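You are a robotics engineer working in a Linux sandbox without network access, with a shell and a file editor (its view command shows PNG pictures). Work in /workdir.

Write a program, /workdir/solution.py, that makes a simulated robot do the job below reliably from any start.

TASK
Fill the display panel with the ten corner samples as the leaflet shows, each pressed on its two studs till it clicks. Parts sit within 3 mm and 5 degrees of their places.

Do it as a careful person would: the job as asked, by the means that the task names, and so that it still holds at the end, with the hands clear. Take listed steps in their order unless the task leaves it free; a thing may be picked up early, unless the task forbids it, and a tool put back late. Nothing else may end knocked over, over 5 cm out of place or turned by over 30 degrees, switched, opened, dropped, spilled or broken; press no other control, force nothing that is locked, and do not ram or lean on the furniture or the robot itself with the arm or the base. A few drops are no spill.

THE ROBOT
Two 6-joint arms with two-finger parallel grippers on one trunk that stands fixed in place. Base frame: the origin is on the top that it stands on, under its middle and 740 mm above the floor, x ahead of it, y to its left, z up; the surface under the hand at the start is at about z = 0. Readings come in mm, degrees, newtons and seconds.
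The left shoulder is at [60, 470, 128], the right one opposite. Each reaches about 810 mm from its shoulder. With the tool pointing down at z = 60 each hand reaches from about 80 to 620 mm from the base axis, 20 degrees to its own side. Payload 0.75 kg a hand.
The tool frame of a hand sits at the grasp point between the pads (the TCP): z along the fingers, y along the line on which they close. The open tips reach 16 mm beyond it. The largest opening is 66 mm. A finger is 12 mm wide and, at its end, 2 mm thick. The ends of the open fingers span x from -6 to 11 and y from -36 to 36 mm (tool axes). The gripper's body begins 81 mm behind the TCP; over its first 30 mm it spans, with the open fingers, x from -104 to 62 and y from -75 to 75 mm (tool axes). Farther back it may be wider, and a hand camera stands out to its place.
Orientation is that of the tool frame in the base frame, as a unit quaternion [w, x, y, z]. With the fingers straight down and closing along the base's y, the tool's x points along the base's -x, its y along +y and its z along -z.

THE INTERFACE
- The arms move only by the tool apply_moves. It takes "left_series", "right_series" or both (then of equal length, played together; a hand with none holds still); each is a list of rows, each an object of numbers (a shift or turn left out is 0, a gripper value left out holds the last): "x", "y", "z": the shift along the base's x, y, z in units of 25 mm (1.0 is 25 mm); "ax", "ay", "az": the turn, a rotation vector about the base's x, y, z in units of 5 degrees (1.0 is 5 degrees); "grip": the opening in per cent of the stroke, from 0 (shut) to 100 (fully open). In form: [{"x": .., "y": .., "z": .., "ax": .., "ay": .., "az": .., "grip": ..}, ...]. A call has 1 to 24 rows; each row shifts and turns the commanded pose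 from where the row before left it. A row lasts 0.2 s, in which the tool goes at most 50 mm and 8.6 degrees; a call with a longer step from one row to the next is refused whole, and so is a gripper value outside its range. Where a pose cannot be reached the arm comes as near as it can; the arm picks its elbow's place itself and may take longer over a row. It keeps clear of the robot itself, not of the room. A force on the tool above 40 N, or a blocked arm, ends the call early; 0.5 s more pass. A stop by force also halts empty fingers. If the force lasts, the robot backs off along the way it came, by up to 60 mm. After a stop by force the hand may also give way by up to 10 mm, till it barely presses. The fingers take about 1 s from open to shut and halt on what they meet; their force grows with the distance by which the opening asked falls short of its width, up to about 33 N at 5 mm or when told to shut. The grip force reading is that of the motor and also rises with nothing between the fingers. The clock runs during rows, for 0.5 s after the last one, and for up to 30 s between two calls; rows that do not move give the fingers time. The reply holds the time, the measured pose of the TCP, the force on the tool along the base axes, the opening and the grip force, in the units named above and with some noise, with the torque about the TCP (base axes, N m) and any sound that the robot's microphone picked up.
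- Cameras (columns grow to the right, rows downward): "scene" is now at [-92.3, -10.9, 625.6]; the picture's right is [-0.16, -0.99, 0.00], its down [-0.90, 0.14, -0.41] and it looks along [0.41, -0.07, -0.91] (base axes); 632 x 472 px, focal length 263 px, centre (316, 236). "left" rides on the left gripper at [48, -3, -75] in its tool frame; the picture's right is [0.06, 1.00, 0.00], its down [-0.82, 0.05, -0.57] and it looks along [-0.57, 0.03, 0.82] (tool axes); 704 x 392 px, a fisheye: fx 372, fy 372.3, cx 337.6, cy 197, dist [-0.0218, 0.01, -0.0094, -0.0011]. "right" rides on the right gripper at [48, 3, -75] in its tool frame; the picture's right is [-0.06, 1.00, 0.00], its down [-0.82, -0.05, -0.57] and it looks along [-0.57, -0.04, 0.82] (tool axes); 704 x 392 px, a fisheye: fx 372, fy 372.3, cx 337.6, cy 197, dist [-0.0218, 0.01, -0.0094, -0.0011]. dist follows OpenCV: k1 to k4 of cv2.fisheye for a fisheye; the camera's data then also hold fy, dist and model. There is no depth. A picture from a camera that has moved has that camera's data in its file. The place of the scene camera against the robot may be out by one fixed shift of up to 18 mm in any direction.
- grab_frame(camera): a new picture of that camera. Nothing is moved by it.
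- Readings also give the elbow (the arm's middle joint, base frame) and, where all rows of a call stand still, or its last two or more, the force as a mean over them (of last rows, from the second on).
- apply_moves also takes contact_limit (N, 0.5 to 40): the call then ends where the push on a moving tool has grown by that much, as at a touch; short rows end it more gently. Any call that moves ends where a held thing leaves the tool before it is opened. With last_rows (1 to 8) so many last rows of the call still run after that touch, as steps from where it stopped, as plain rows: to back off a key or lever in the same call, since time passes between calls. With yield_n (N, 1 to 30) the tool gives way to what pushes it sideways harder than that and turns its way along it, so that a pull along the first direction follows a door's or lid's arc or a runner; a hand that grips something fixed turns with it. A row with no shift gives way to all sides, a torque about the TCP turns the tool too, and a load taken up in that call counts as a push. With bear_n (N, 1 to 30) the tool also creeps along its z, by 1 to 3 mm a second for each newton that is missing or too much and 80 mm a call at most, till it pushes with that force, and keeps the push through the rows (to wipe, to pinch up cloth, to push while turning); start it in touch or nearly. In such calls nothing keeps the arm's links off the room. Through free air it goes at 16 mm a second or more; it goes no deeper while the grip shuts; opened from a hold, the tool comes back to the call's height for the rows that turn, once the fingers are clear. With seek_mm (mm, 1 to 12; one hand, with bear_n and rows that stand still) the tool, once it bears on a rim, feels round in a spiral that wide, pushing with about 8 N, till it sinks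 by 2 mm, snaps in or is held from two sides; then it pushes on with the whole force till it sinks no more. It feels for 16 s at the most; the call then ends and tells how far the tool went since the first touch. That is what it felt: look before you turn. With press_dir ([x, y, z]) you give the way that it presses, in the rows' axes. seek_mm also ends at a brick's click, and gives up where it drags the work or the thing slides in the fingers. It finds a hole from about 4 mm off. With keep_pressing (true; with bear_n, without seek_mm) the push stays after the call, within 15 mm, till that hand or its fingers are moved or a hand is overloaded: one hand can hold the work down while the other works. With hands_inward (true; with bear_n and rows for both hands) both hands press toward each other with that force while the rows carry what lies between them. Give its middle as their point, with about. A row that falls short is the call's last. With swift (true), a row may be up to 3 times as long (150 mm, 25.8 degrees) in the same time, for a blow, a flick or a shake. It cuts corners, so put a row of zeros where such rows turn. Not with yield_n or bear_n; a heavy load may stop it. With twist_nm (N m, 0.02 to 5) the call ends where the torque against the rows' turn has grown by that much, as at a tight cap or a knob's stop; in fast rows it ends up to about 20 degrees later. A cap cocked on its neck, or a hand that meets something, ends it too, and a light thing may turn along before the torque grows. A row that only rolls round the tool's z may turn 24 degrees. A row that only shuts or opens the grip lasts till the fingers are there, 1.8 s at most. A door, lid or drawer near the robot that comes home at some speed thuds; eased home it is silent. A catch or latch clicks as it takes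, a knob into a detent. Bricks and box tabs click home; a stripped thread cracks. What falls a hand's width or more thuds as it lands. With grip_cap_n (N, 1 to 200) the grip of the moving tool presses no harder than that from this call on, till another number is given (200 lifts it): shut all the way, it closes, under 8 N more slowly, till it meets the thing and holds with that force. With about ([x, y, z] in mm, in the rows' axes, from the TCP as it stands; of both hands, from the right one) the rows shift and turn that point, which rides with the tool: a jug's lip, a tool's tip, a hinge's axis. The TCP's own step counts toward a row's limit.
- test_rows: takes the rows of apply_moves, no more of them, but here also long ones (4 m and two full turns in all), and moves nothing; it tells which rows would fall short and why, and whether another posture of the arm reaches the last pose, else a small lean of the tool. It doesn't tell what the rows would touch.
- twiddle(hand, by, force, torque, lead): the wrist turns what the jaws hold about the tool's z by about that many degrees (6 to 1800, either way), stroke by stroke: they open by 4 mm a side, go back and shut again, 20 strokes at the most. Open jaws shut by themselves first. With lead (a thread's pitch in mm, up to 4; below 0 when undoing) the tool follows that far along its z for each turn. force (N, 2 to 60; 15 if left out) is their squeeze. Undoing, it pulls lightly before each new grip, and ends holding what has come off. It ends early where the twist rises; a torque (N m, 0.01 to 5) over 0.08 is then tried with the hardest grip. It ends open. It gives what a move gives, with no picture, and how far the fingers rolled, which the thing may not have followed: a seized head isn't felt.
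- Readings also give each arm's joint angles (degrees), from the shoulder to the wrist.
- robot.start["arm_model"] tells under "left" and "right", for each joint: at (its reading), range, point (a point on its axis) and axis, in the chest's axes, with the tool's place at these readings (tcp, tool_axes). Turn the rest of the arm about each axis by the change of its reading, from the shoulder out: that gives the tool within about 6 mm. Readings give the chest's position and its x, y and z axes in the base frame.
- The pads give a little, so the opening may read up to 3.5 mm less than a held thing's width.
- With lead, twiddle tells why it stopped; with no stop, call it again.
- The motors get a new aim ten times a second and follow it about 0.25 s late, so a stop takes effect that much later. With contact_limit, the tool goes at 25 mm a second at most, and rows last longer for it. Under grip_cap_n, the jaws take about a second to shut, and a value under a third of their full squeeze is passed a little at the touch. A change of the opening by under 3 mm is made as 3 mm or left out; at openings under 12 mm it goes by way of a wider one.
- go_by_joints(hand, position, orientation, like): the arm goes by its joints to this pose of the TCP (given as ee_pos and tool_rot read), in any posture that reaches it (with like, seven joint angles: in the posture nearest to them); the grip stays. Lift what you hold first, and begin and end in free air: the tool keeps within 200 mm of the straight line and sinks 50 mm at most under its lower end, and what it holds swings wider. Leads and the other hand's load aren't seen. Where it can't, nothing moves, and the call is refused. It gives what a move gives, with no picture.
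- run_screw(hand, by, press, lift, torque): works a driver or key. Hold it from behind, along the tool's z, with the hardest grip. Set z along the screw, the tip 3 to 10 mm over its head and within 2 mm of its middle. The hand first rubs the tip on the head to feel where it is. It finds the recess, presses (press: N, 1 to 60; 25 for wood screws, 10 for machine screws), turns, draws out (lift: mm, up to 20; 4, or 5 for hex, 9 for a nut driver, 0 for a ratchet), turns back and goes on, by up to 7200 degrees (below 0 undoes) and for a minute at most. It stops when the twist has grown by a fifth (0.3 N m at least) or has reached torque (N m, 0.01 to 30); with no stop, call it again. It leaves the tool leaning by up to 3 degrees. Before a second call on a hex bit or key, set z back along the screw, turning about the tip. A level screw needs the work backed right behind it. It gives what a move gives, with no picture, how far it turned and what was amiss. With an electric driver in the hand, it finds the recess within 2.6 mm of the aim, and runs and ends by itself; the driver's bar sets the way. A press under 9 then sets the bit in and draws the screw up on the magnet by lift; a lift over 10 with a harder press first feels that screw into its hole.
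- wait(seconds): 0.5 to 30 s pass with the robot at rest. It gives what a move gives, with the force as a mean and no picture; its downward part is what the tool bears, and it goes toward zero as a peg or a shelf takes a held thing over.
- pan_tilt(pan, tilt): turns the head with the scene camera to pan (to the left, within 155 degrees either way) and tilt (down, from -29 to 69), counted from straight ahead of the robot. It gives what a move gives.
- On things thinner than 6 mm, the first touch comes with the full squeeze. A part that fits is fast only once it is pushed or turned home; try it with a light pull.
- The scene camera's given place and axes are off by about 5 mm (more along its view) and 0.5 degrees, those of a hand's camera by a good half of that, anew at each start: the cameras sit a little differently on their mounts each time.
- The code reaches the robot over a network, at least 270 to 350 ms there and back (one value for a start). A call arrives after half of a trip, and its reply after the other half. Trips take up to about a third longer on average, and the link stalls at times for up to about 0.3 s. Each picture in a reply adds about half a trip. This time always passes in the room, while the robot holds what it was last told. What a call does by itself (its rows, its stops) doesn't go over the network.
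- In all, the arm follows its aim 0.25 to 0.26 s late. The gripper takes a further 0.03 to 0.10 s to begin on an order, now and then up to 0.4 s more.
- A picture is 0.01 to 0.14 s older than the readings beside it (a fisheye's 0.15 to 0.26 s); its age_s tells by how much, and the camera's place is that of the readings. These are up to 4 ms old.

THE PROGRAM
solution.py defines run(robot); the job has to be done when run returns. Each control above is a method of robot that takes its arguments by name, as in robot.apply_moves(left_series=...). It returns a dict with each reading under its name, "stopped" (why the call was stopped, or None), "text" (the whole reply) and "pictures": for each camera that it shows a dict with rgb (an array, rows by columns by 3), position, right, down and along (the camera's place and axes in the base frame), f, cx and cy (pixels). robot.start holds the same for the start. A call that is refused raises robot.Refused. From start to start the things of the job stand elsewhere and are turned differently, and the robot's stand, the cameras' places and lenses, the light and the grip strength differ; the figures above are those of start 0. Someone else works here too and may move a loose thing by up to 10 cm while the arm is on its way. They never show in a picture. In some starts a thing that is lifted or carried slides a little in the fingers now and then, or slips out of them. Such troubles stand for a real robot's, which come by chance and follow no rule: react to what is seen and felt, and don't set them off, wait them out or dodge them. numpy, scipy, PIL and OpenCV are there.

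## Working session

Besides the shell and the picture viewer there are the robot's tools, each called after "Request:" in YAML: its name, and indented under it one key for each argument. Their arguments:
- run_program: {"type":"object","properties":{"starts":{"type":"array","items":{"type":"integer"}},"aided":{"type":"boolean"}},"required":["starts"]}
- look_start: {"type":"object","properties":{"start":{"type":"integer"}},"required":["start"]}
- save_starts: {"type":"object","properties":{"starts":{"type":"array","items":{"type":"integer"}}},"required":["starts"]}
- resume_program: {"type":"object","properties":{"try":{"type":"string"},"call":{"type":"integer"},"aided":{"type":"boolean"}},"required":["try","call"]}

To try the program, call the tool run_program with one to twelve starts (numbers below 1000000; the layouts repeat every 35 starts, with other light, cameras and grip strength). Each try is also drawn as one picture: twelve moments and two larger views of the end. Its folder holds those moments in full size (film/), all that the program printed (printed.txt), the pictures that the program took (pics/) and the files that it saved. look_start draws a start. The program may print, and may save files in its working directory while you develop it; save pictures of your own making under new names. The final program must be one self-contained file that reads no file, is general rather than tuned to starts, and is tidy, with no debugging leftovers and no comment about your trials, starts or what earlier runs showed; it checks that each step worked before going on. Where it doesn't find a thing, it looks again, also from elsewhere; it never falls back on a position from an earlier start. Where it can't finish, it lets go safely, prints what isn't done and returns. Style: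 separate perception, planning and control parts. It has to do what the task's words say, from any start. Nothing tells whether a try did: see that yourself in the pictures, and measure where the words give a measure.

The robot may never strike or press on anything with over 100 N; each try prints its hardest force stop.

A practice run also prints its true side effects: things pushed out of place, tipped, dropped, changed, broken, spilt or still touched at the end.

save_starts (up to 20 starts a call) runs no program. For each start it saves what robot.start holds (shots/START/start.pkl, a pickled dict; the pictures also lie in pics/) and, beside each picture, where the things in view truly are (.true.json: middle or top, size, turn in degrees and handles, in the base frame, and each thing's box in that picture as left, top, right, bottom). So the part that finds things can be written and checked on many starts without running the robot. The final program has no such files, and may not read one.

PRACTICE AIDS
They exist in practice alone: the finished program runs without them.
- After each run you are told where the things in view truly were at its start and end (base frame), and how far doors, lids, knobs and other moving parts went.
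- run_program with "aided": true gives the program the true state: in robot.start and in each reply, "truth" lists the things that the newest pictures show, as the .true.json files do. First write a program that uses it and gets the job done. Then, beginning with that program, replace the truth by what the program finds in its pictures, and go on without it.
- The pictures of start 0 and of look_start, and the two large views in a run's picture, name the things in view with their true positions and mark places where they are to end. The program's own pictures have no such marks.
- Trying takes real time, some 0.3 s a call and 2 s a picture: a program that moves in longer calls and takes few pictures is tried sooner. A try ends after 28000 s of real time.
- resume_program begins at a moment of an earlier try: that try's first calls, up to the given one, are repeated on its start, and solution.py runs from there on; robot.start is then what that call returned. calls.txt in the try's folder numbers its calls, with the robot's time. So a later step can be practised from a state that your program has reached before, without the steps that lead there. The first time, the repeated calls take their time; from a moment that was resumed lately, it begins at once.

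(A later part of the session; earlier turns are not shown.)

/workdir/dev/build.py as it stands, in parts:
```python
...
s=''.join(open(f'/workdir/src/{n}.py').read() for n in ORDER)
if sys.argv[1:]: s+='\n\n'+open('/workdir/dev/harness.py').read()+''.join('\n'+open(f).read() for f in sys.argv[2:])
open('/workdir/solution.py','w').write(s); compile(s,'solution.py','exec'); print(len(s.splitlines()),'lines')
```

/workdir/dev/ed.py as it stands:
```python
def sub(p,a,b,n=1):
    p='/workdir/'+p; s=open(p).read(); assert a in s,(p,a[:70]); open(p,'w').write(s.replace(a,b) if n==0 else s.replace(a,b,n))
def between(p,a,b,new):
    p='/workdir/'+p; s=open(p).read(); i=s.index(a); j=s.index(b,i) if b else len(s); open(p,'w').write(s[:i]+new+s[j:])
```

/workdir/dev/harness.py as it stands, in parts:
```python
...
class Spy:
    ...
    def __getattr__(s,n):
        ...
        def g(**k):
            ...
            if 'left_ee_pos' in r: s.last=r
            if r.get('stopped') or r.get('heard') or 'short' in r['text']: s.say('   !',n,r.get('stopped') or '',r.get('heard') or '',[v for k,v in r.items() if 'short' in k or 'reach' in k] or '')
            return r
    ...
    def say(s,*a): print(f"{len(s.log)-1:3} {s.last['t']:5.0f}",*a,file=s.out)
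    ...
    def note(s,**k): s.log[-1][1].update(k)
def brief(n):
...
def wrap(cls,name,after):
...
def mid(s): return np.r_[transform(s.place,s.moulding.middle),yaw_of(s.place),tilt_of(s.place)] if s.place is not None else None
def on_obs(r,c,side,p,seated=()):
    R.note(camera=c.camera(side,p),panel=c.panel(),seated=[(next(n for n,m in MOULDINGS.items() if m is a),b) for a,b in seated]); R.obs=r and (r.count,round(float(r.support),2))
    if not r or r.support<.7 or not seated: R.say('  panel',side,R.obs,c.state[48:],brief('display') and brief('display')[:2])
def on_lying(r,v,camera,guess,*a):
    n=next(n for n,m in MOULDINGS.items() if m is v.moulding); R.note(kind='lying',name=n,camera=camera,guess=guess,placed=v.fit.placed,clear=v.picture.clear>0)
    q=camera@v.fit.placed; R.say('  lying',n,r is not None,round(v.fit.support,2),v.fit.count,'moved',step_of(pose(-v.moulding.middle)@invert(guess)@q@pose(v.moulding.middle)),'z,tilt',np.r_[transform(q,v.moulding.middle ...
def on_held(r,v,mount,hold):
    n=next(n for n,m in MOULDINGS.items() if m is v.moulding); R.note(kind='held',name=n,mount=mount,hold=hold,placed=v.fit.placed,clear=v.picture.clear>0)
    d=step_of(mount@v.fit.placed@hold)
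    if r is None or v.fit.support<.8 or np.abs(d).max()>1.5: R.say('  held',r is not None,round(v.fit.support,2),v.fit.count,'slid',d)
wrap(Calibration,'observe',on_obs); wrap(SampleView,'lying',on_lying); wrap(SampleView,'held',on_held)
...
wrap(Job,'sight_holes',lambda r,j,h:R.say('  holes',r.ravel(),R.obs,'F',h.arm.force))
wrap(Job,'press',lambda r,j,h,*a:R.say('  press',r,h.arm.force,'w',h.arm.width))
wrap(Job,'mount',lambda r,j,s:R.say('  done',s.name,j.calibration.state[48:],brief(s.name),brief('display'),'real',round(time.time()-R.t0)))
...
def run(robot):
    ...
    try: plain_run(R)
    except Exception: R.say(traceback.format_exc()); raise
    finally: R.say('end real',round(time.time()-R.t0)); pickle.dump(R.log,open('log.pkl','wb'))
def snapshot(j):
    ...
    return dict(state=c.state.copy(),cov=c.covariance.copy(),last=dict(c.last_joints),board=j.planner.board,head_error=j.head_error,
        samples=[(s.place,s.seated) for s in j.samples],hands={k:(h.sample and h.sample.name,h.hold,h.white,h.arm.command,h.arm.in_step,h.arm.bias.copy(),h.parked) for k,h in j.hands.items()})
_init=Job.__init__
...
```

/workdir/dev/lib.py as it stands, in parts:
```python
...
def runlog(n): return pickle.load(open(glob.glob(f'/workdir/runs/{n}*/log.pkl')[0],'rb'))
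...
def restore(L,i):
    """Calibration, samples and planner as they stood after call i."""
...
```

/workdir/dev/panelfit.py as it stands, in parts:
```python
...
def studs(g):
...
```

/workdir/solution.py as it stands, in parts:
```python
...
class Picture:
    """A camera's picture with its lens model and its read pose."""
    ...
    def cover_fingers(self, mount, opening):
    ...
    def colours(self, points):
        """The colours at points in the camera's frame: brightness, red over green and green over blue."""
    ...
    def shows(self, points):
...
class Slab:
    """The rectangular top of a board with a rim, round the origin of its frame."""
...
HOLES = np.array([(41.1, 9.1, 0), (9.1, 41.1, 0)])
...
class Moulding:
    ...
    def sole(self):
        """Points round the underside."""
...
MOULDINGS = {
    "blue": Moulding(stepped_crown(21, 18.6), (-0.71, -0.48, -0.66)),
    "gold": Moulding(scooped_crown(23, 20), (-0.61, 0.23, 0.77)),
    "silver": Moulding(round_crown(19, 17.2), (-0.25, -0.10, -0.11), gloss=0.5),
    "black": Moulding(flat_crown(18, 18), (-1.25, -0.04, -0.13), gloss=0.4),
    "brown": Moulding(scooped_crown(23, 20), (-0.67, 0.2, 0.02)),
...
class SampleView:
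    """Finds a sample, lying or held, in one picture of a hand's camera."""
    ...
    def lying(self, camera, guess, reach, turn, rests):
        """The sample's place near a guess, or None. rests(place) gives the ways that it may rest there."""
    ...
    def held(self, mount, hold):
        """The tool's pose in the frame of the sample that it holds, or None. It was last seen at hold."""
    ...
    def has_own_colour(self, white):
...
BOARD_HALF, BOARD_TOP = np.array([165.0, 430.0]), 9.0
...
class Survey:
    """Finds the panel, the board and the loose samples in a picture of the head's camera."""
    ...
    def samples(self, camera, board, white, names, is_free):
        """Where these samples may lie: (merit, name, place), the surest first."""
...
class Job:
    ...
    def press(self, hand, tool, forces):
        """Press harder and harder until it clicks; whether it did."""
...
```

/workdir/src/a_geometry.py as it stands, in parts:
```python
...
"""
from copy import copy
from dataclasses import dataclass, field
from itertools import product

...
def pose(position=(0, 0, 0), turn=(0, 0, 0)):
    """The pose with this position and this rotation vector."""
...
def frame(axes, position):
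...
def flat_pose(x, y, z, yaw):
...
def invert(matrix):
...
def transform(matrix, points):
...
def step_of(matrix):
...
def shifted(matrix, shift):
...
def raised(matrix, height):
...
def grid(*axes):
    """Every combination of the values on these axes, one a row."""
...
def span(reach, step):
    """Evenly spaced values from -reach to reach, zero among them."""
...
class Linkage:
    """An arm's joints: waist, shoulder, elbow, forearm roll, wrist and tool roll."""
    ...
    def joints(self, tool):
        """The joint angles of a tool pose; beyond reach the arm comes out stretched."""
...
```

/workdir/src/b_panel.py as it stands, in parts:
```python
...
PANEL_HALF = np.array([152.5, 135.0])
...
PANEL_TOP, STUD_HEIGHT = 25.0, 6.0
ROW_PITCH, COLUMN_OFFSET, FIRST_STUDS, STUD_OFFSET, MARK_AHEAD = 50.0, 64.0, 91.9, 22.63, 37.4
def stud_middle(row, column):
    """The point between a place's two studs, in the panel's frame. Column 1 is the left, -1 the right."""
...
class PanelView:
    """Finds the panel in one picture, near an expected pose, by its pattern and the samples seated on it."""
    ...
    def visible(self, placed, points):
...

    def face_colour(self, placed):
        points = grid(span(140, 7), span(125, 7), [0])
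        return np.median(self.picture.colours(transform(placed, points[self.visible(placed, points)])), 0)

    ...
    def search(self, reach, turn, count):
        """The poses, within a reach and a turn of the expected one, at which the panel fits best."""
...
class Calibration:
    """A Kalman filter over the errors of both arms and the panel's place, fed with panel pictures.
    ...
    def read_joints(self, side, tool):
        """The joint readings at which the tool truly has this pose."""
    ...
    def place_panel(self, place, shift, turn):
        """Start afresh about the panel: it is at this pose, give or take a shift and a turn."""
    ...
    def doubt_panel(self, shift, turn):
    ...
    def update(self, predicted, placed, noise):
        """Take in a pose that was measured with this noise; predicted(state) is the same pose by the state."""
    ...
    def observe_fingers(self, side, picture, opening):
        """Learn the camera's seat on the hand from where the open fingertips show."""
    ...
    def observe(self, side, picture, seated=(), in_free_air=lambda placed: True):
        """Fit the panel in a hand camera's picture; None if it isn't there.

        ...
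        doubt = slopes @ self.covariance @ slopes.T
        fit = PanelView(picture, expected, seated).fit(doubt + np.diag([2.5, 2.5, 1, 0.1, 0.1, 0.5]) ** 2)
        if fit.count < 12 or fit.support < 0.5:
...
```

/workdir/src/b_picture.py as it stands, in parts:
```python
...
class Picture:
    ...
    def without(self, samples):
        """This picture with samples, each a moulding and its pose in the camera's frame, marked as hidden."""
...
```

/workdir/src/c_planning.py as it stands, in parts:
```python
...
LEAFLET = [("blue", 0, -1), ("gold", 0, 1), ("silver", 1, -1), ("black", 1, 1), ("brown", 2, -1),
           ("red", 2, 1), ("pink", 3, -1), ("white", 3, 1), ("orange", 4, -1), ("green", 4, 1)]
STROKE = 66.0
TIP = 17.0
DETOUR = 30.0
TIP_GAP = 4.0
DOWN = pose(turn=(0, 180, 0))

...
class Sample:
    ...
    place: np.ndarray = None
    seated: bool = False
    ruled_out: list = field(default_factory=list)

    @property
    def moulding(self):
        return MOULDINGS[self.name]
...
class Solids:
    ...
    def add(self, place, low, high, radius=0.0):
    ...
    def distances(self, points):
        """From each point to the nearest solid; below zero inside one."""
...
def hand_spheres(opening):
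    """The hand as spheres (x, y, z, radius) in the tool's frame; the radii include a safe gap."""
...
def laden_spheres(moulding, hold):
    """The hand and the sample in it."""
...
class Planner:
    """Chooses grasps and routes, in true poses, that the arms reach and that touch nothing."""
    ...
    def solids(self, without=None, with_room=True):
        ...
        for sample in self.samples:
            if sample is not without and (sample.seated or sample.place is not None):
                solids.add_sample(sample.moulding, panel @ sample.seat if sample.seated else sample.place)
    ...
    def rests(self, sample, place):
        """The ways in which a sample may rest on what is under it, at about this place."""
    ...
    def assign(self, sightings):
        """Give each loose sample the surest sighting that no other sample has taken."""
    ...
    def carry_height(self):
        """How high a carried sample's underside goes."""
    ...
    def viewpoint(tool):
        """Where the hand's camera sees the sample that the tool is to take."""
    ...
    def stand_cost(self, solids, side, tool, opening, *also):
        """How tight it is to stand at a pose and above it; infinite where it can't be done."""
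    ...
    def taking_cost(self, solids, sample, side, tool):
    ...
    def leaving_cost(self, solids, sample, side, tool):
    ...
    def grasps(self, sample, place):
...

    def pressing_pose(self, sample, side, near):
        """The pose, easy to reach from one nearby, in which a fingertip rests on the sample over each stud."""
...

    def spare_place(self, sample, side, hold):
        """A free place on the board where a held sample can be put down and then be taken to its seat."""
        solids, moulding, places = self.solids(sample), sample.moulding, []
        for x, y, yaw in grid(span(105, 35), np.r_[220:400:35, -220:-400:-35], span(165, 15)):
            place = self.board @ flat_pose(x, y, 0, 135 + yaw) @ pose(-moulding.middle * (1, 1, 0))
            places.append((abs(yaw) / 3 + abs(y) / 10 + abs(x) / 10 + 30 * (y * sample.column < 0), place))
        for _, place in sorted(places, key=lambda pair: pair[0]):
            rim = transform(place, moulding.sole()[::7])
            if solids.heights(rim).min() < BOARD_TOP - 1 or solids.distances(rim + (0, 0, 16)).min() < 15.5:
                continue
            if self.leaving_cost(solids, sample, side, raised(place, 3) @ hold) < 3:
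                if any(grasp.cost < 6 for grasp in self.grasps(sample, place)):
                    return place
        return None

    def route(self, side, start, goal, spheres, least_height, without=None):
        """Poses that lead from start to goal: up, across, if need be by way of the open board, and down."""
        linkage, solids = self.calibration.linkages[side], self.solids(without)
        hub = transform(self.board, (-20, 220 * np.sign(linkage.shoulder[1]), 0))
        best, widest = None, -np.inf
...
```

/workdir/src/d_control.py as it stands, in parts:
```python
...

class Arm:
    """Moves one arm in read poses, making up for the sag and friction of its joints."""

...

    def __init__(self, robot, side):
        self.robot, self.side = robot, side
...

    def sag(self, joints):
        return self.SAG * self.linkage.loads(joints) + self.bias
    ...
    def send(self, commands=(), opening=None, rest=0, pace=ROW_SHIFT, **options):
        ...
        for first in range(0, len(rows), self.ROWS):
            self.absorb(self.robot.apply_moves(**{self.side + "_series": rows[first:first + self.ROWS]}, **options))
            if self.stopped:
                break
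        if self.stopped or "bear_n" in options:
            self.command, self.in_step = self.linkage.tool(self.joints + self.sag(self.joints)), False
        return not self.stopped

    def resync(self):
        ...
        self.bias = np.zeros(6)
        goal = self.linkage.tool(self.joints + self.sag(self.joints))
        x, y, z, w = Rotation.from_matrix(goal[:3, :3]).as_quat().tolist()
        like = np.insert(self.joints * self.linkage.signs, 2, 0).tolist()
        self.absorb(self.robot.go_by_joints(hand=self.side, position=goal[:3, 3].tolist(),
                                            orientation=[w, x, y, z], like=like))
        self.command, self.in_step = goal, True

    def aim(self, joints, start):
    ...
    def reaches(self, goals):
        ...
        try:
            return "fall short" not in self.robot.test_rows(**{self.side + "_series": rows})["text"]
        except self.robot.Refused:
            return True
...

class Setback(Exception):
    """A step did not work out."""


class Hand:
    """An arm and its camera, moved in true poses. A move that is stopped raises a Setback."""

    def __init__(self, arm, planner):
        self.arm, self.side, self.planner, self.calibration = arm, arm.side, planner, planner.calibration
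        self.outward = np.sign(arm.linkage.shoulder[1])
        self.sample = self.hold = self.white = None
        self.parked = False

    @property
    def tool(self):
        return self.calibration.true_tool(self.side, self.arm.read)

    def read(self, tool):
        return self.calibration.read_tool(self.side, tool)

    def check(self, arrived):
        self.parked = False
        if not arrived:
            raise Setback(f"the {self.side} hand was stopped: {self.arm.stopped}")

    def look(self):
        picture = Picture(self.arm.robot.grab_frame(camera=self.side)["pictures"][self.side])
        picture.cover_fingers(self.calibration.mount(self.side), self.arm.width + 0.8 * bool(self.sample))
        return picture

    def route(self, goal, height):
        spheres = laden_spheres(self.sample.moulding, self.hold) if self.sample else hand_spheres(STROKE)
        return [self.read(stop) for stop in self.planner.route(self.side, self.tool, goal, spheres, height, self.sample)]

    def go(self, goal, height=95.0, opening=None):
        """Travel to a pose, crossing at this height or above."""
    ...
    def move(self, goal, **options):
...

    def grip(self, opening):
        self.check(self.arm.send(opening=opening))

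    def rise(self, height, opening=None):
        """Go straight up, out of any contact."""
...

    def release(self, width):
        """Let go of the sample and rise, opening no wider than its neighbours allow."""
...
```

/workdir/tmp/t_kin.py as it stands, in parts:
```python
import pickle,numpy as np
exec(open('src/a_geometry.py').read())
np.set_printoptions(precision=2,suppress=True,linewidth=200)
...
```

```bash
cd /workdir; python - <<'E'
exec(open('dev/ed.py').read())
P='src/b_panel.py'
between(P,'''        fit = PanelView(picture, expected, seated).fit(doubt''',None,'''        slack = doubt + np.diag([2.0, 2.0, 1.5, 0.15, 0.15, 0.5]) ** 2
        fit = PanelView(picture, expected, seated).fit(slack)
        noise = np.linalg.inv(fit.information + 1e-4 * np.eye(6))
        surprise = step_of(invert(expected) @ fit.placed)
        if fit.count < 12 or fit.support < 0.5 or surprise @ np.linalg.solve(slack + 4 * noise, surprise) > 25:
            return None
        if in_free_air(fit.placed):
            if surprise @ np.linalg.solve(doubt + 4 * noise, surprise) > 25:
                self.doubt_panel(2, 0.4)
            self.update(predicted, fit.placed, noise)
        return fit
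''')

P='src/c_planning.py'
sub(P,'TIP = 17.0','TIP = 16.5'); sub(P,'TIP_GAP = 4.0','TIP_GAP = 5.0')
sub(P,'''    seated: bool = False
''','''    seated: bool = False
    held: bool = False
''')
sub(P,"if sample is not without and (sample.seated or sample.place is not None):","if sample is not without and not sample.held and (sample.seated or sample.place is not None):")
between(P,'    def pressing_pose','    def spare_place','''    def pressing_pose(self, sample, rolls):
        """The arm and pose with which a fingertip rests on the sample over each stud. Rolls: each arm's last joint."""
        middle = self.calibration.panel() @ pose(stud_middle(sample.row, sample.column) + (2, 0, sample.moulding.height))
        solids, found = self.solids(sample), []
        for side, yaw in product(rolls, (0, 180)):
            tool = middle @ flat_pose(0, 0, 0, yaw) @ DOWN @ pose((-3, 0, -TIP))
            roll = abs(self.calibration.read_joints(side, tool)[5] - rolls[side])
            reach = np.linalg.norm(tool[:3, 3] - self.calibration.linkages[side].shoulder)
            found.append((self.stand_cost(solids, side, raised(tool, 8), PRESS_OPENING) + roll / 180 + reach / 40, side, tool))
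        return min(found, key=lambda option: option[0])[1:]

''')
sub(P,'DOWN = pose','PRESS_OPENING = 2 * STUD_OFFSET - 3\nDOWN = pose')
sub(P,"spheres, least_height, without=None):","spheres, least_height):")
sub(P,"self.calibration.linkages[side], self.solids(without)","self.calibration.linkages[side], self.solids()")

P='src/d_control.py'
between(P,'class Arm:','    """Moves one arm','''class Setback(Exception):
    """A step did not work out."""


class Link:
    """Passes calls to the robot, hands the readings to both arms and listens for clicks."""

    def __init__(self, robot):
        self.robot, self.clicks = robot, 0
        self.arms = {side: Arm(self, side, robot.start) for side in ("left", "right")}

    def call(self, name, **arguments):
        try:
            reply = getattr(self.robot, name)(**arguments)
        except self.robot.Refused as refusal:
            raise Setback(f"{name} was refused: {refusal}") from None
        self.clicks += any(word in str(reply.get("heard", "")) for word in ("snap", "click"))
        if "t" in reply:
            for arm in self.arms.values():
                arm.absorb(reply)
        return reply

    def picture(self, camera):
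        return Picture(self.call("grab_frame", camera=camera)["pictures"][camera])


class Arm:
''')
between(P,'    def __init__(self, robot, side):','    def sag(','''    def __init__(self, link, side, start):
        self.link, self.side = link, side
        self.linkage = Linkage(start["arm_model"][side], np.array(start["chest position"]))
        self.bias = np.zeros(6)
        self.absorb(start)
        self.lose_step()

    def absorb(self, reply):
        """Keep this arm's readings from a reply."""
        w, x, y, z = reply[self.side + "_tool_rot"]
        self.read = frame(Rotation.from_quat([x, y, z, w]).as_matrix(), reply[self.side + "_ee_pos"])
        self.joints = self.linkage.joints(self.read)
        self.force = np.array(reply.get(self.side + "_mean force", reply[self.side + "_contact_force"]))
        self.width = reply[self.side + "_width"]
        self.stopped = reply["stopped"]
        if not self.stopped and self.side + " hand out of reach" in reply["text"]:
            self.stopped = "the pose is out of reach"
        if self.stopped:
            self.lose_step()

    def lose_step(self):
        """The robot's commanded pose is no longer known exactly."""
        self.command, self.in_step = self.resting(), False

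    def resting(self):
        """The command that just holds the arm where it is."""
        return self.linkage.tool(self.joints + self.sag(self.joints))

''')
sub(P,'''            self.absorb(self.robot.apply_moves(**{self.side + "_series": rows[first:first + self.ROWS]}, **options))
            if self.stopped:
                break
        if self.stopped or "bear_n" in options:
            self.command, self.in_step = self.linkage.tool(self.joints + self.sag(self.joints)), False
''','''            self.link.call("apply_moves", **{self.side + "_series": rows[first:first + self.ROWS]}, **options)
            if self.stopped:
                break
        if "bear_n" in options:
            self.lose_step()
''')
sub(P,'''        goal = self.linkage.tool(self.joints + self.sag(self.joints))
        x, y''','''        goal = self.resting()
        x, y''')
sub(P,'''        self.absorb(self.robot.go_by_joints(hand=self.side, position=goal[:3, 3].tolist(),
                                            orientation=[w, x, y, z], like=like))
        self.command, self.in_step = goal, True
''','''        with suppress(Setback):
            self.link.call("go_by_joints", hand=self.side, position=goal[:3, 3].tolist(), orientation=[w, x, y, z], like=like)
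            self.command, self.in_step = goal, not self.stopped
''')
sub('src/a_geometry.py','from copy import','from contextlib import suppress\nfrom copy import')
sub(P,'''            return "fall short" not in self.robot.test_rows(**{self.side + "_series": rows})["text"]
        except self.robot.Refused:''','''            return "fall short" not in self.link.call("test_rows", **{self.side + "_series": rows})["text"]
        except Setback:''')
between(P,'''class Setback(Exception):
    """A step did not work out."""


class Hand''','    @property\n    def tool','''class Hand:
    """An arm and its camera, moved in true poses. A move that is stopped raises a Setback."""

    def __init__(self, arm, planner):
        self.arm, self.side, self.planner, self.calibration = arm, arm.side, planner, planner.calibration
        self.outward = np.sign(arm.linkage.shoulder[1])
        self.sample = self.in_view = self.white = None
        self.parked = False

    @property
    def hold(self):
        """The tool's pose in the frame of the held sample, which is in_view in the camera's frame."""
        return invert(self.calibration.mount(self.side) @ self.in_view)

''')
between(P,'    def look(self):','    def go(','''    def look(self):
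        picture = self.arm.link.picture(self.side)
        picture.cover_fingers(self.calibration.mount(self.side), self.arm.width + 0.8 * bool(self.sample))
        return picture

    def route(self, goal, height):
        spheres = laden_spheres(self.sample.moulding, self.hold) if self.sample else hand_spheres(STROKE)
        return [self.read(stop) for stop in self.planner.route(self.side, self.tool, goal, spheres, height)]

''')
between(P,'    def grip(self, opening):','    def rise','''    def press(self, goal, most, give=np.inf):
        """Press harder and harder, till it clicks, the push is this hard, or the tool has sunk this far."""
        clicks, height = self.arm.link.clicks, self.arm.read[2, 3]
        for force in range(18, 70, 6):
            self.push(goal, force)
            if self.arm.link.clicks > clicks or self.arm.force[2] > most or height - self.arm.read[2, 3] > give:
                break

    def ease_off(self):
        self.arm.send([self.arm.resting()], rest=1, pace=15)

    def grip(self, sample):
        """Shut the fingers on a sample at its place."""
        self.check(self.arm.send(opening=0))
        if not sample.moulding.width - 3.5 < self.arm.width < sample.moulding.width + 1.5:
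            raise Setback("the fingers missed it")
        self.sample, sample.held = sample, True
        self.in_view = invert(self.tool @ self.calibration.mount(self.side)) @ sample.place

    def forget_sample(self):
        if self.sample:
            self.sample.held, self.sample = False, None

''')
between(P,'    def release(self, width):',None,'''    def release(self, wider=0):
        """Let go and rise, opening no wider than close neighbours allow."""
        opening = self.arm.width + 6 + wider
        self.ease_off()
        self.arm.send(opening=opening)
        self.forget_sample()
        self.rise(40, opening=opening + 4)

    def park(self):
        """Get out of the way of the other arm and of the head's camera; a held sample stays low."""
        if self.parked:
            return
        if self.sample:
            height = self.planner.carry_height() + self.hold[2, 3]
            self.go(frame(self.tool[:3, :3], transform(self.planner.board, (0, 280 * self.outward, height))), height)
        else:
            self.go(shifted(DOWN, (300, 400 * self.outward, 230)), opening=STROKE)
        self.parked = True
''')
E
cat > src/e_job.py <<'E'


# ======================================================================
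# The job
# ======================================================================

class Job:
    """Takes the samples in the leaflet's order and presses each on its studs."""

    ATTEMPTS = 10
    HEAD_VIEWS = [(0, 58), (-25, 52), (25, 52), (0, 68)]
    PANEL_VIEWS = [((-65, 25, 145), 0, 0), ((45, 70, 75), -135, 0), ((-95, 50, 65), -45, -15)]

    def __init__(self, robot):
        self.link = Link(robot)
        arms = self.link.arms
        mounts = {side: invert(arm.read) @ Picture(robot.start["pictures"][side]).camera for side, arm in arms.items()}
        self.calibration = Calibration({side: arm.linkage for side, arm in arms.items()}, mounts)
        self.samples = [Sample(*step) for step in LEAFLET]
        self.planner = Planner(self.calibration, self.samples)
        self.hands = {side: Hand(arm, self.planner) for side, arm in arms.items()}
        self.head_error = np.eye(4)
        self.head_view = None
        self.clicks_before = self.tries_with_hold = 0

    def seated(self):
        return [(sample.moulding, sample.seat) for sample in self.samples if sample.seated]

    def seat_of(self, sample):
        return self.calibration.panel() @ sample.seat

    def holder(self):
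        return next((hand for hand in self.hands.values() if hand.sample), None)

    def clicked(self):
        return self.link.clicks > self.clicks_before

    def make_way_for(self, hand):
        for other in self.hands.values():
            if other is not hand:
                other.park()

    # ---- Getting to know the table ----

    def look_over_table(self, view):
        if view != self.head_view:
            self.link.call("pan_tilt", pan=view[0], tilt=view[1])
            self.head_view = view
        return Survey(self.link.picture("scene"))

    def prepare(self):
        """Find the panel and the board, and calibrate both arms and the head's camera on the panel."""
        for view in self.HEAD_VIEWS:
            survey = self.look_over_table(view)
            placed = survey.panel(survey.picture.camera)
            if placed is not None:
                break
        else:
            raise Setback("the panel is not in sight")
        self.calibration.place_panel(survey.picture.camera @ placed, 10, 0.5)
        panel = self.calibration.panel()
        board = invert(panel) @ survey.board(panel @ invert(placed), panel)
        self.planner.board = panel @ board
        for hand in self.hands.values():
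            self.calibrate(hand)
        self.planner.board = self.calibration.panel() @ board
        self.head_error = self.calibration.panel() @ invert(survey.picture.camera @ placed)

    def calibrate(self, hand):
        self.make_way_for(hand)
        seen = 0
        for (x, y, z), yaw, lean in 2 * self.PANEL_VIEWS:
            above = self.calibration.panel() @ flat_pose(x, y * hand.outward, z, yaw * hand.outward)
            hand.go(above @ pose(turn=(0, 180 - lean, 0)), opening=STROKE)
            picture = self.link.picture(hand.side)
            self.calibration.observe_fingers(hand.side, picture, hand.arm.width)
            picture.cover_fingers(self.calibration.mount(hand.side), hand.arm.width)
            fit = self.calibration.observe(hand.side, picture)
            if fit:
                seen, hand.white = seen + 1, PanelView(picture, fit.placed).face_colour()
            if seen == len(self.PANEL_VIEWS):
                return
        raise Setback(f"the {hand.side} camera doesn't find the panel")

    def follow_panel(self, survey):
        """See in a picture of the head's camera whether the panel has been moved; whether it is in sight."""
        camera = self.head_error @ survey.picture.camera
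        placed = survey.panel(camera, self.seated())
        if placed is None:
            return False
        if np.abs(step_of(invert(camera @ placed) @ self.calibration.panel())[[0, 1, 5]] / (8, 8, 2)).max() > 1:
            self.calibration.place_panel(camera @ placed, 4, 1)
        return True

    def find_panel(self):
        self.make_way_for(None)
        self.calibration.doubt_panel(3, 0.6)
        if not any(self.follow_panel(self.look_over_table(view)) for view in self.HEAD_VIEWS):
            raise Setback("the panel is not in sight")

    def survey(self, wanted):
        """With both arms aside, find the loose samples, until the wanted one is among them."""
        self.make_way_for(None)
        room = self.planner.room()
        for view in self.HEAD_VIEWS:
            survey = self.look_over_table(view)
            self.follow_panel(survey)
            camera = self.head_error @ survey.picture.camera
            white = PanelView(survey.picture, invert(camera) @ self.calibration.panel(), self.seated()).face_colour()
            names = [sample.name for sample in self.samples if not sample.seated]
            self.planner.assign(survey.samples(camera, self.planner.board, white, names,
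                                               lambda points: room.distances(points) > 5))
            if wanted.place is not None:
                return
        wanted.ruled_out.clear()
        raise Setback("it is not in sight")

    # ---- Taking a sample ----

    def choose_grasp(self, sample):
        for grasp in self.planner.grasps(sample, sample.place)[:8]:
            hand, tool = self.hands[grasp.side], sample.place @ grasp.hold
            self.make_way_for(hand)
            if hand.arm.reaches(hand.route(self.planner.viewpoint(tool), 95) + [hand.read(tool)]):
                return hand, grasp.hold
        raise Setback("no grasp reaches it")

    def find_lying(self, hand, sample, reach, turn):
        """Measure the sample's place with the hand's camera; whether it was there."""
        picture = hand.look()
        view = SampleView(picture, sample.moulding)
        place = view.lying(self.calibration.camera(hand.side, picture), sample.place, reach, turn,
                           lambda guess: self.planner.rests(sample, guess))
        if place is None or not view.has_own_colour(hand.white):
            return False
        sample.place = place
        return True

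    def approach(self, sample):
        """Bring a hand over the sample, with a grasp that suits the sample's measured place."""
        for _ in range(3):
            hand, hold = self.choose_grasp(sample)
            hand.go(self.planner.viewpoint(sample.place @ hold), opening=STROKE)
            if not self.find_lying(hand, sample, 20, 18):
                hand.move(hand.tool @ pose((12, 0, -30)))
                if not self.find_lying(hand, sample, 32, 30):
                    sample.ruled_out.append(sample.place)
                    raise Setback("it isn't where it was seen")
            if np.isfinite(self.planner.taking_cost(self.planner.solids(sample), sample, hand.side, sample.place @ hold)):
                return hand, hold
        raise Setback("no grasp suits it")

    def take(self, sample):
        """Pick the sample up, unless it sits on its studs, and measure how it lies in the fingers."""
        hand, hold = self.approach(sample)
        near_seat = np.abs(transform(invert(self.seat_of(sample)) @ sample.place, HOLES) - HOLES).max() < 6
        if near_seat and self.sits_on_studs(hand, sample):
            return
        above = pose((0, 0, 22)) @ hold
        hand.move(sample.place @ above, opening=sample.moulding.width + 14)
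        hand.settle(sample.place @ above, 2.5, 4, 2)
        if not self.find_lying(hand, sample, 6, 3):
            raise Setback("it has gone from under the hand")
        hand.move(sample.place @ hold, pace=10)
        hand.settle(sample.place @ hold, 2.5, 2, 3)
        if (np.abs(step_of(invert(sample.place @ hold) @ hand.tool)[:3]) > (7, 5.5, 5)).any():
            raise Setback("the fingers don't get down beside it")
        hand.grip(sample)
        hand.rise(30)
        self.clicks_before, self.tries_with_hold = self.link.clicks, 0
        self.measure_hold(hand)

    def measure_hold(self, hand):
        """Update how the sample lies in the fingers; gives the picture with the sample marked as hidden."""
        picture, moulding = hand.look(), hand.sample.moulding
        placed = SampleView(picture, moulding).held(self.calibration.mount(hand.side), hand.hold)
        if placed is None or hand.arm.width < moulding.width - 5:
            raise Setback("it isn't seen in the fingers")
        hand.in_view = placed
        return picture.without([(moulding, placed)])

    def carry(self, hand, place):
        """Carry the sample to just above a place."""
        over = raised(place, self.planner.carry_height() - place[2, 3]) @ hand.hold
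        hand.go(over, height=over[2, 3])

    def put_down(self, hand):
        """Lay the held sample on a free part of the board."""
        sample = hand.sample
        place = self.planner.spare_place(sample, hand.side, hand.hold)
        self.carry(hand, place)
        hand.move(raised(place, 8) @ hand.hold, pace=15)
        hand.push(place @ hand.hold, 4)
        hand.release(wider=4)
        sample.place = place

    # ---- Seating a sample ----

    def sight_holes(self, hand):
        """From one picture: how high the held sample's holes are over the panel."""
        def heights(panel):
            return transform(invert(panel) @ hand.in_view, HOLES)[:, 2]

        picture = self.measure_hold(hand)
        fit = self.calibration.observe(hand.side, picture, self.seated(), lambda panel: heights(panel).min() > STUD_HEIGHT + 1)
        if not fit:
            raise Setback("the panel isn't where it was")
        return transform(invert(fit.placed @ hand.sample.seat) @ hand.in_view, HOLES) - HOLES

    def has_sunk(self, hand):
        offsets = self.sight_holes(hand)
        return offsets[:, 2].max() < 3 and np.abs(offsets[:, :2]).max() < 2.5

    def at_seat(self, hand, height):
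        return raised(self.seat_of(hand.sample), height) @ hand.hold

    def set_on_studs(self, hand):
        """Line the holes up over the studs and lower the sample until it sits on them."""
        self.tries_with_hold += 1
        self.carry(hand, self.seat_of(hand.sample))
        self.sight_holes(hand)
        for _ in range(3):
            hand.move(self.at_seat(hand, 13), pace=12)
            hand.settle(self.at_seat(hand, 12), 1.2, 4, 2)
            if self.has_sunk(hand):
                return
            hand.settle(self.at_seat(hand, 9), 0.8, 3.5, 3)
            hand.push(self.at_seat(hand, 1), 6, pace=4)
            if self.has_sunk(hand):
                return
            hand.arm.send(rest=6, bear_n=12, seek_mm=3, press_dir=[0, 0, -1])
            if self.clicked() or self.has_sunk(hand):
                return
            hand.rise(15)
            self.calibration.doubt_panel(1.5, 0.3)
        raise Setback("it doesn't go on its studs")

    def sits_on_studs(self, hand, sample):
        """Whether the hand's camera, looking down, sees the sample sit on its studs."""
        self.calibration.doubt_panel(1, 0.2)
        picture = hand.look()
        covered = picture.without([(sample.moulding, invert(self.calibration.camera(hand.side, picture)) @ self.seat_of(sample))])
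        self.calibration.observe(hand.side, covered, self.seated())
        seat = self.seat_of(sample)
        place = SampleView(picture, sample.moulding).lying(self.calibration.camera(hand.side, picture), seat, 8, 6,
                                                           lambda guess: [raised(seat, 1)])
        return place is not None and np.abs(transform(invert(seat) @ place, HOLES) - HOLES).max() < 3

    def press_with_fingertips(self, sample, most):
        """Press the sample home with a fingertip over each stud."""
        side, top = self.planner.pressing_pose(sample, {side: hand.arm.joints[5] for side, hand in self.hands.items()})
        hand = self.hands[side]
        self.make_way_for(hand)
        hand.go(raised(top, 18), height=top[2, 3] + 25, opening=PRESS_OPENING)
        hand.settle(raised(top, 12), 1.5, 7, 3)
        hand.push(top, 4)
        hand.press(top, most)
        hand.ease_off()
        hand.rise(35)
        if not self.sits_on_studs(hand, sample):
            raise Setback("it has come off its studs")

    def mount(self, sample):
        """One attempt at a sample, from wherever it is to its click."""
        if not sample.held:
            if sample.place is None:
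                self.survey(sample)
            self.take(sample)
        hand = self.holder()
        if hand and (self.tries_with_hold > 1 or not self.planner.can_seat(sample, hand.side, hand.hold)):
            self.put_down(hand)
            self.take(sample)
            hand = self.holder()
        if hand:
            self.set_on_studs(hand)
            if not self.clicked():
                hand.press(hand.tool, 27, give=3)
            hand.release()
            sample.place = self.seat_of(sample)
            if not self.sits_on_studs(hand, sample):
                raise Setback("it doesn't sit on its studs")
        for most in (30, 33):
            if not self.clicked():
                self.press_with_fingertips(sample, most)
        if not self.clicked():
            raise Setback("it doesn't click")
        sample.seated = True

    # ---- The whole job ----

    def get_clear(self):
        """Lift the hands out of whatever they touch, keeping a sample that is still held."""
        for hand in self.hands.values():
            if hand.sample and hand.arm.width < hand.sample.moulding.width - 5:
                hand.forget_sample()
            if not hand.sample and hand.tool[2, 3] < 70:
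                hand.release()
            if hand.tool[2, 3] < 75:
                hand.ease_off()
                hand.rise(80 - hand.tool[2, 3])

    def recover(self, sample):
        """After a setback: get clear, and find out anew where things are."""
        self.get_clear()
        if sample.held:
            self.find_panel()
        else:
            sample.place = None

    def persist(self, subject, step, recovery):
        """Try a step until it works; whether it did."""
        for attempt in range(self.ATTEMPTS):
            try:
                if attempt:
                    recovery()
                step()
                return True
            except Setback as setback:
                print(f"{subject}: {setback}.")
        return False

    def withdraw(self):
        if self.holder():
            self.put_down(self.holder())
        self.make_way_for(None)

    def do(self):
        if self.persist("Getting ready", self.prepare, self.get_clear):
            for sample in self.samples:
                self.clicks_before = self.link.clicks
                if not self.persist(f"The {sample.name} sample", partial(self.mount, sample), partial(self.recover, sample)):
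                    self.get_clear()
                    break
        if self.planner.board is not None:
            self.persist("Withdrawing", self.withdraw, self.get_clear)


def run(robot):
    job = Job(robot)
    job.do()
    missing = [sample.name for sample in job.samples if not sample.seated]
    print(f"Not on the panel: {', '.join(missing)}." if missing else "All ten samples have clicked onto the panel.")
E
python - <<'E'
exec(open('/workdir/dev/ed.py').read())
sub('src/a_geometry.py','from itertools','from functools import partial\nfrom itertools')
sub('src/b_panel.py','''    def face_colour(self, placed):
        points = grid(span(140, 7), span(125, 7), [0])
        return np.median(self.picture.colours(transform(placed, points[self.visible(placed, points)])), 0)''','''    def face_colour(self):
        points = transform(self.expected, grid(span(140, 7), span(125, 7), [0]))
        return np.median(self.picture.colours(points[self.picture.shows(points)]), 0)''')
between('src/c_planning.py','    def spare_place','    def route','''    def spare_place(self, sample, side, hold):
        """A free place on the board where a held sample can be put down and then be taken to its seat.

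        Failing that, the place from which it was taken.
        """
        solids, moulding, places = self.solids(sample), sample.moulding, []
        for x, y, yaw in grid(span(105, 35), np.r_[220:400:35, -220:-400:-35], span(165, 15)):
            place = self.board @ flat_pose(x, y, 0, 135 + yaw) @ pose(-moulding.middle * (1, 1, 0))
            places.append((abs(yaw) / 3 + abs(y) / 10 + abs(x) / 10 + 30 * (y * sample.column < 0), place))
        for _, place in sorted(places, key=lambda pair: pair[0]):
            rim = transform(place, moulding.sole()[::7])
            if solids.heights(rim).min() < BOARD_TOP - 1 or solids.distances(rim + (0, 0, 16)).min() < 15.5:
                continue
            if self.leaving_cost(solids, sample, side, raised(place, 3) @ hold) < 3:
                if any(grasp.cost < 6 for grasp in self.grasps(sample, place)):
                    return place
        return self.rests(sample, sample.place)[0]

''')
H='dev/harness.py'
between(H,'def on_obs','def on_lying','''def on_obs(r,c,side,p,seated=(),*a):
    R.note(camera=c.camera(side,p),panel=c.panel(),panel_fit=r and r.placed,seated=[(next(n for n,m in MOULDINGS.items() if m is a),b) for a,b in seated]); R.obs=r and (r.count,round(float(r.support),2))
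    if not r or r.support<.65 or R.job.planner.board is None or not any(s.place is not None for s in R.job.samples): R.say('  panel',side,R.obs,c.state[48:],c.state[c.BLOCK[side]][18:21],brief('display') and brief('display')[:2])
''')
sub(H,"wrap(Job,'press',lambda r,j,h,*a:R.say('  press',r,h.arm.force,'w',h.arm.width))","wrap(Hand,'press',lambda r,h,*a,**k:R.say('  press',h.side,'in grip' if h.sample else 'tips',R.job.clicked(),h.arm.force,'w',h.arm.width))\nwrap(Job,'sits_on_studs',lambda r,*a:r or R.say('  not on studs'))\nwrap(Job,'take',lambda r,j,s:j.holder() and R.say('  took gap',transform(j.holder().hold,(0,0,TIP)),'w',j.holder().arm.width))")
sub(H,"h.hold,h.white","h.in_view,h.white")
sub(H,"if r is None or v.fit.support<.8 or np.abs(d).max()>1.5","if r is None or v.fit.support<.7 or np.abs(d).max()>2")
sub(H,"    q=camera@v.fit.placed; R.say(","    q=camera@v.fit.placed\n    if r is None or v.fit.support<.72 or a[0]>10: R.say(")
sub(H,"R.say('   !',n,r.get('stopped') or ''","R.say('   !',n,r.get('stopped') or ''") if False else None
sub(H,"s.say('   !',n,r.get('stopped') or ''","s.say('   !',n,(r.get('stopped') or '')[:110]")
sub(H,"    except Exception: R.say","    except Exception: R.say")
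E
grep -n "ruled_out\|\.hold\b" src/c_planning.py | head; python dev/build.py dev; python -m pyflakes solution.py 2>/dev/null | head; cat > tmp/t_sv.py <<'E'
exec(open('/workdir/dev/lib.py').read())
np.set_printoptions(precision=1)
for run in sys.argv[1:]:
    L=runlog(run); seen=set()
    for i,(n,k,r) in enumerate(L):
        if k.get('kind')=='survey':
            c,S,P=restore(L,i); seated=[(s.moulding,s.seat) for s in S.values() if s.seated]
            if len(seated) in seen: continue
            seen.add(len(seated)); sv=Survey(Picture(r['pictures']['scene'])); cam=k['head_error']@sv.picture.camera; t=time.time()
            starts=sv.search(Slab(PANEL_HALF,5.7),cam,flat_pose(360,0,PANEL_TOP,0),160,30,2)
            f=[PanelView(sv.picture,s,seated).fit(np.diag([4,4,6,.2,.2,1])**2) for s in starts]
            print(i,len(seated),[(round(x.support,2),x.count,step_of(invert(c.panel())@cam@x.placed)) for x in f],round(time.time()-t,1))
E
OMP_NUM_THREADS=1 python tmp/t_sv.py 021_start0 021_start3
```

```text
27:    ruled_out: list = field(default_factory=list)
176:            doubted = any(np.abs(step_of(invert(other) @ place)).max() < 14 for other in sample.ruled_out)
1883 lines
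22 0 [(np.float64(0.87), 388, array([ 0.5,  0.1, -0.7, -0. , -0.2,  0. ])), (np.float64(0.87), 388, array([ 0.5,  0.1, -0.7, -0. , -0.2,  0. ]))] 0.5
214 4 [(np.float64(0.76), 839, array([ 1.5,  0.2, -0.7, -0. , -0.1,  0.1])), (np.float64(0.76), 831, array([ 1.4,  0.2, -0.7, -0. , -0.1,  0.1]))] 0.8
270 5 [(np.float64(0.79), 1013, array([ 1.2,  0.6, -0.5, -0. , -0. ,  0.1])), (np.float64(0.78), 1003, array([ 1.2,  0.6, -0.5, -0. , -0. ,  0.1]))] 0.8
22 0 [(np.float64(0.58), 257, array([ 0.3,  0.2, -0.5,  0.1, -0.1,  0.1])), (np.float64(0.58), 257, array([ 0.3,  0.2, -0.5,  0.1, -0.1,  0.1]))] 0.5
204 4 [(np.float64(0.67), 734, array([ 1.4, -0.5, -0.1, -0.1, -0. , -0. ])), (np.float64(0.68), 740, array([ 1.5, -0.4, -0.2, -0.1, -0. ,  0. ]))] 0.8
374 8 [(np.float64(0.71), 1212, array([ 0.1, -0.2,  0.4, -0. ,  0.2, -0.2])), (np.float64(0.7), 1207, array([ 0.1, -0.2,  0.4, -0. ,  0.2, -0.2]))] 1.1
```

```bash
cd /workdir; df -h /workdir | tail -1; du -sh runs
```

```text
/dev/vda        252G  2.7G   79G   4% /
721M	runs
```

Request:
run_program:
  starts: [9,12,15,22]
  aided: true

```text
start 9: the program ran to its end; ended at 538 s after 307 calls; force stops 0; side effects: none; picture: runs/022_start9/film.png
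truly, at the start (base frame, mm): gold corner sample middle [368.0, 337.0, 19.0], turned 31.0 degrees; black corner sample middle [464.0, 210.0, 18.0], turned -89.0 degrees; red corner sample middle [358.0, -240.0, 18.0], turned -77.0 degrees; white corner sample middle [358.0, 210.0, 18.0], turned -91.0 degrees; green corner sample middle [109.0, -249.0, 9.0], turned -166.0 degrees; blue corner sample middle [286.0, -442.0, 18.0], turned -132.0 degrees; silver corner sample middle [514.0, -391.0, 18.0], turned -135.0 degrees; brown corner sample middle [212.0, 191.0, 19.0], turned 151.0 degrees; pink corner sample middle [217.0, 399.0, 18.0], turned 3.0 degrees; orange corner sample middle [463.0, -240.0, 18.0], turned -76.0 degrees; display panel middle [357.0, -15.0, 20.0], turned -90.0 degrees; sample job board middle [357.0, -15.0, 5.0], turned -90.0 degrees; leaflet middle [641.0, 40.0, 133.0], turned -90.0 degrees
truly, at the end (base frame, mm): gold corner sample middle [448.0, 49.0, 35.0], turned -90.0 degrees; black corner sample middle [400.0, 49.0, 34.0], turned -90.0 degrees; red corner sample middle [349.0, 49.0, 34.0], turned -90.0 degrees; white corner sample middle [299.0, 49.0, 34.0], turned -90.0 degrees; green corner sample middle [249.0, 49.0, 34.0], turned -90.0 degrees; blue corner sample middle [449.0, -79.0, 35.0], turned -90.0 degrees; silver corner sample middle [400.0, -79.0, 34.0], turned -90.0 degrees; brown corner sample middle [348.0, -79.0, 35.0], turned -90.0 degrees; pink corner sample middle [300.0, -79.0, 34.0], turned -90.0 degrees; orange corner sample middle [249.0, -79.0, 34.0], turned -90.0 degrees; yellow shirt middle [424.0, 509.0, 36.0], its own corners (two of the hem, then the upper outer ends) [[319.0, 494.0, 6.0],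 [408.0, 469.0, 6.0], [493.0, 448.0, 12.0], [353.0, 565.0, 5.0]], the middle of its top edge [525.0, 559.0, 12.0], 21% lying open; shirt tray middle [422.0, 505.0, 45.0], turned -90.0 degrees; display panel middle [356.0, -15.0, 20.0], turned -90.0 degrees; sample job board middle [357.0, -15.0, 5.0], turned -90.0 degrees
All ten samples have clicked onto the panel.

start 12: the program ran to its end; ended at 534 s after 308 calls; force stops 0; side effects: none; picture: runs/022_start12/film.png
truly, at the start (base frame, mm): gold corner sample middle [517.0, 344.0, 19.0], turned 42.0 degrees; black corner sample middle [464.0, 210.0, 18.0], turned -89.0 degrees; red corner sample middle [358.0, -240.0, 18.0], turned -77.0 degrees; white corner sample middle [358.0, 210.0, 18.0], turned -91.0 degrees; green corner sample middle [253.0, -240.0, 18.0], turned -92.0 degrees; blue corner sample middle [215.0, -434.0, 19.0], turned -55.0 degrees; silver corner sample middle [507.0, -394.0, 18.0], turned 75.0 degrees; brown corner sample middle [252.0, 210.0, 19.0], turned -94.0 degrees; pink corner sample middle [213.0, 377.0, 18.0], turned -98.0 degrees; orange corner sample middle [463.0, -240.0, 18.0], turned -76.0 degrees; display panel middle [357.0, -15.0, 20.0], turned -90.0 degrees; sample job board middle [357.0, -15.0, 5.0], turned -90.0 degrees; leaflet middle [642.0, -4.0, 133.0], turned -90.0 degrees
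truly, at the end (base frame, mm): gold corner sample middle [450.0, 49.0, 35.0], turned -91.0 degrees; black corner sample middle [402.0, 49.0, 34.0], turned -90.0 degrees; red corner sample middle [351.0, 50.0, 34.0], turned -90.0 degrees; white corner sample middle [300.0, 50.0, 34.0], turned -91.0 degrees; green corner sample middle [251.0, 50.0, 34.0], turned -90.0 degrees; blue corner sample middle [450.0, -79.0, 35.0], turned -90.0 degrees; silver corner sample middle [401.0, -79.0, 34.0], turned -90.0 degrees; brown corner sample middle [349.0, -78.0, 35.0], turned -90.0 degrees; pink corner sample middle [301.0, -78.0, 34.0], turned -90.0 degrees; orange corner sample middle [250.0, -78.0, 34.0], turned -91.0 degrees; yellow shirt middle [424.0, 509.0, 36.0], its own corners (two of the hem, then the upper outer ends) [[319.0, 494.0, 6.0], [408.0, 469.0, 6.0], [493.0, 448.0, 12.0], [353.0, 565.0, 5.0]], the middle of its top edge [525.0, 559.0, 12.0], 21% lying open; shirt tray middle [422.0, 505.0, 45.0], turned -90.0 degrees; display panel middle [357.0, -14.0, 20.0], turned -90.0 degrees
All ten samples have clicked onto the panel.

start 15: the program ran to its end; ended at 635 s after 353 calls; force stops 0; side effects: none; picture: runs/022_start15/film.png
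truly, at the start (base frame, mm): gold corner sample middle [486.0, 312.0, 19.0], turned -176.0 degrees; black corner sample middle [464.0, 160.0, 18.0], turned -89.0 degrees; red corner sample middle [358.0, -290.0, 18.0], turned -77.0 degrees; white corner sample middle [358.0, 160.0, 18.0], turned -91.0 degrees; green corner sample middle [253.0, -290.0, 18.0], turned -92.0 degrees; blue corner sample middle [274.0, -501.0, 17.0], turned -165.0 degrees; silver corner sample middle [464.0, -500.0, 17.0], turned 50.0 degrees; brown corner sample middle [203.0, 145.0, 19.0], turned 21.0 degrees; pink corner sample middle [252.0, 310.0, 18.0], turned -178.0 degrees; orange corner sample middle [463.0, -290.0, 18.0], turned -76.0 degrees; display panel middle [357.0, -65.0, 20.0], turned -90.0 degrees; sample job board middle [357.0, -65.0, 5.0], turned -90.0 degrees; leaflet middle [647.0, -51.0, 133.0], turned -90.0 degrees
truly, at the end (base frame, mm): gold corner sample middle [449.0, 0.0, 35.0], turned -90.0 degrees; black corner sample middle [401.0, 0.0, 34.0], turned -90.0 degrees; red corner sample middle [350.0, 0.0, 34.0], turned -90.0 degrees; white corner sample middle [299.0, 0.0, 34.0], turned -91.0 degrees; green corner sample middle [250.0, 0.0, 34.0], turned -89.0 degrees; blue corner sample middle [449.0, -128.0, 35.0], turned -90.0 degrees; silver corner sample middle [400.0, -128.0, 34.0], turned -90.0 degrees; brown corner sample middle [349.0, -128.0, 35.0], turned -91.0 degrees; pink corner sample middle [301.0, -128.0, 34.0], turned -90.0 degrees; orange corner sample middle [249.0, -128.0, 34.0], turned -90.0 degrees; yellow shirt middle [424.0, 459.0, 36.0], its own corners (two of the hem, then the upper outer ends) [[319.0, 444.0, 6.0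], [408.0, 419.0, 6.0], [493.0, 398.0, 12.0], [353.0, 515.0, 5.0]], the middle of its top edge [525.0, 509.0, 12.0], 21% lying open; shirt tray middle [422.0, 455.0, 45.0], turned -90.0 degrees; display panel middle [356.0, -64.0, 20.0], turned -90.0 degrees; sample job board middle [357.0, -65.0, 5.0], turned -90.0 degrees
All ten samples have clicked onto the panel.

start 22: the program ran to its end; ended at 607 s after 318 calls; force stops 1, the hardest at 59 N; side effects: none; picture: runs/022_start22/film.png
truly, at the start (base frame, mm): gold corner sample middle [401.0, 358.0, 19.0], turned -96.0 degrees; black corner sample middle [464.0, 210.0, 18.0], turned -89.0 degrees; red corner sample middle [358.0, -240.0, 18.0], turned -77.0 degrees; white corner sample middle [358.0, 210.0, 18.0], turned -91.0 degrees; green corner sample middle [254.0, -240.0, 18.0], turned -92.0 degrees; blue corner sample middle [296.0, -453.0, 17.0], turned -25.0 degrees; silver corner sample middle [499.0, -383.0, 18.0], turned -17.0 degrees; brown corner sample middle [252.0, 210.0, 19.0], turned -94.0 degrees; pink corner sample middle [289.0, 346.0, 18.0], turned -75.0 degrees; orange corner sample middle [463.0, -240.0, 18.0], turned -76.0 degrees; display panel middle [357.0, -15.0, 20.0], turned -90.0 degrees; sample job board middle [357.0, -15.0, 5.0], turned -90.0 degrees; leaflet middle [647.0, -1.0, 133.0], turned -90.0 degrees; yellow shirt middle [424.0, 509.0, 36.0], its own corners (two of the hem, then the upper outer ends) [[319.0, 494.0, 6.0], [407.0, 469.0, 6.0], [493.0, 448.0, 12.0], [353.0, 565.0, 5.0]], the middle of its top edge [525.0, 559.0, 12.0], 21% lying open; shirt tray middle [422.0, 505.0, 45.0], turned -90.0 degrees
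truly, at the end (base frame, mm): gold corner sample middle [443.0, 45.0, 35.0], turned -89.0 degrees; black corner sample middle [394.0, 43.0, 34.0], turned -88.0 degrees; red corner sample middle [344.0, 42.0, 34.0], turned -88.0 degrees; white corner sample middle [293.0, 40.0, 34.0], turned -88.0 degrees; green corner sample middle [244.0, 39.0, 34.0], turned -88.0 degrees; blue corner sample middle [447.0, -83.0, 35.0], turned -88.0 degrees; silver corner sample middle [398.0, -85.0, 34.0], turned -88.0 degrees; brown corner sample middle [346.0, -86.0, 35.0], turned -88.0 degrees; pink corner sample middle [298.0, -87.0, 34.0], turned -88.0 degrees; orange corner sample middle [247.0, -89.0, 34.0], turned -88.0 degrees; yellow shirt middle [424.0, 510.0, 36.0], its own corners (two of the hem, then the upper outer ends) [[318.0, 495.0, 6.0], [407.0, 470.0, 6.0], [493.0, 448.0, 12.0], [353.0, 566.0, 5.0]], the middle of its top edge [525.0, 560.0, 12.0], 21% lying open; shirt tray middle [422.0, 506.0, 45.0], turned -90.0 degrees; display panel middle [352.0, -22.0, 20.0], turned -88.0 degrees
The brown sample: the left hand was stopped: stopped in row 2 (left hand): the force on the tool passed its limit at 59 N (the readings are from after the stop); the commanded pose is now the measured one.
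All ten samples have clicked onto the panel.
```

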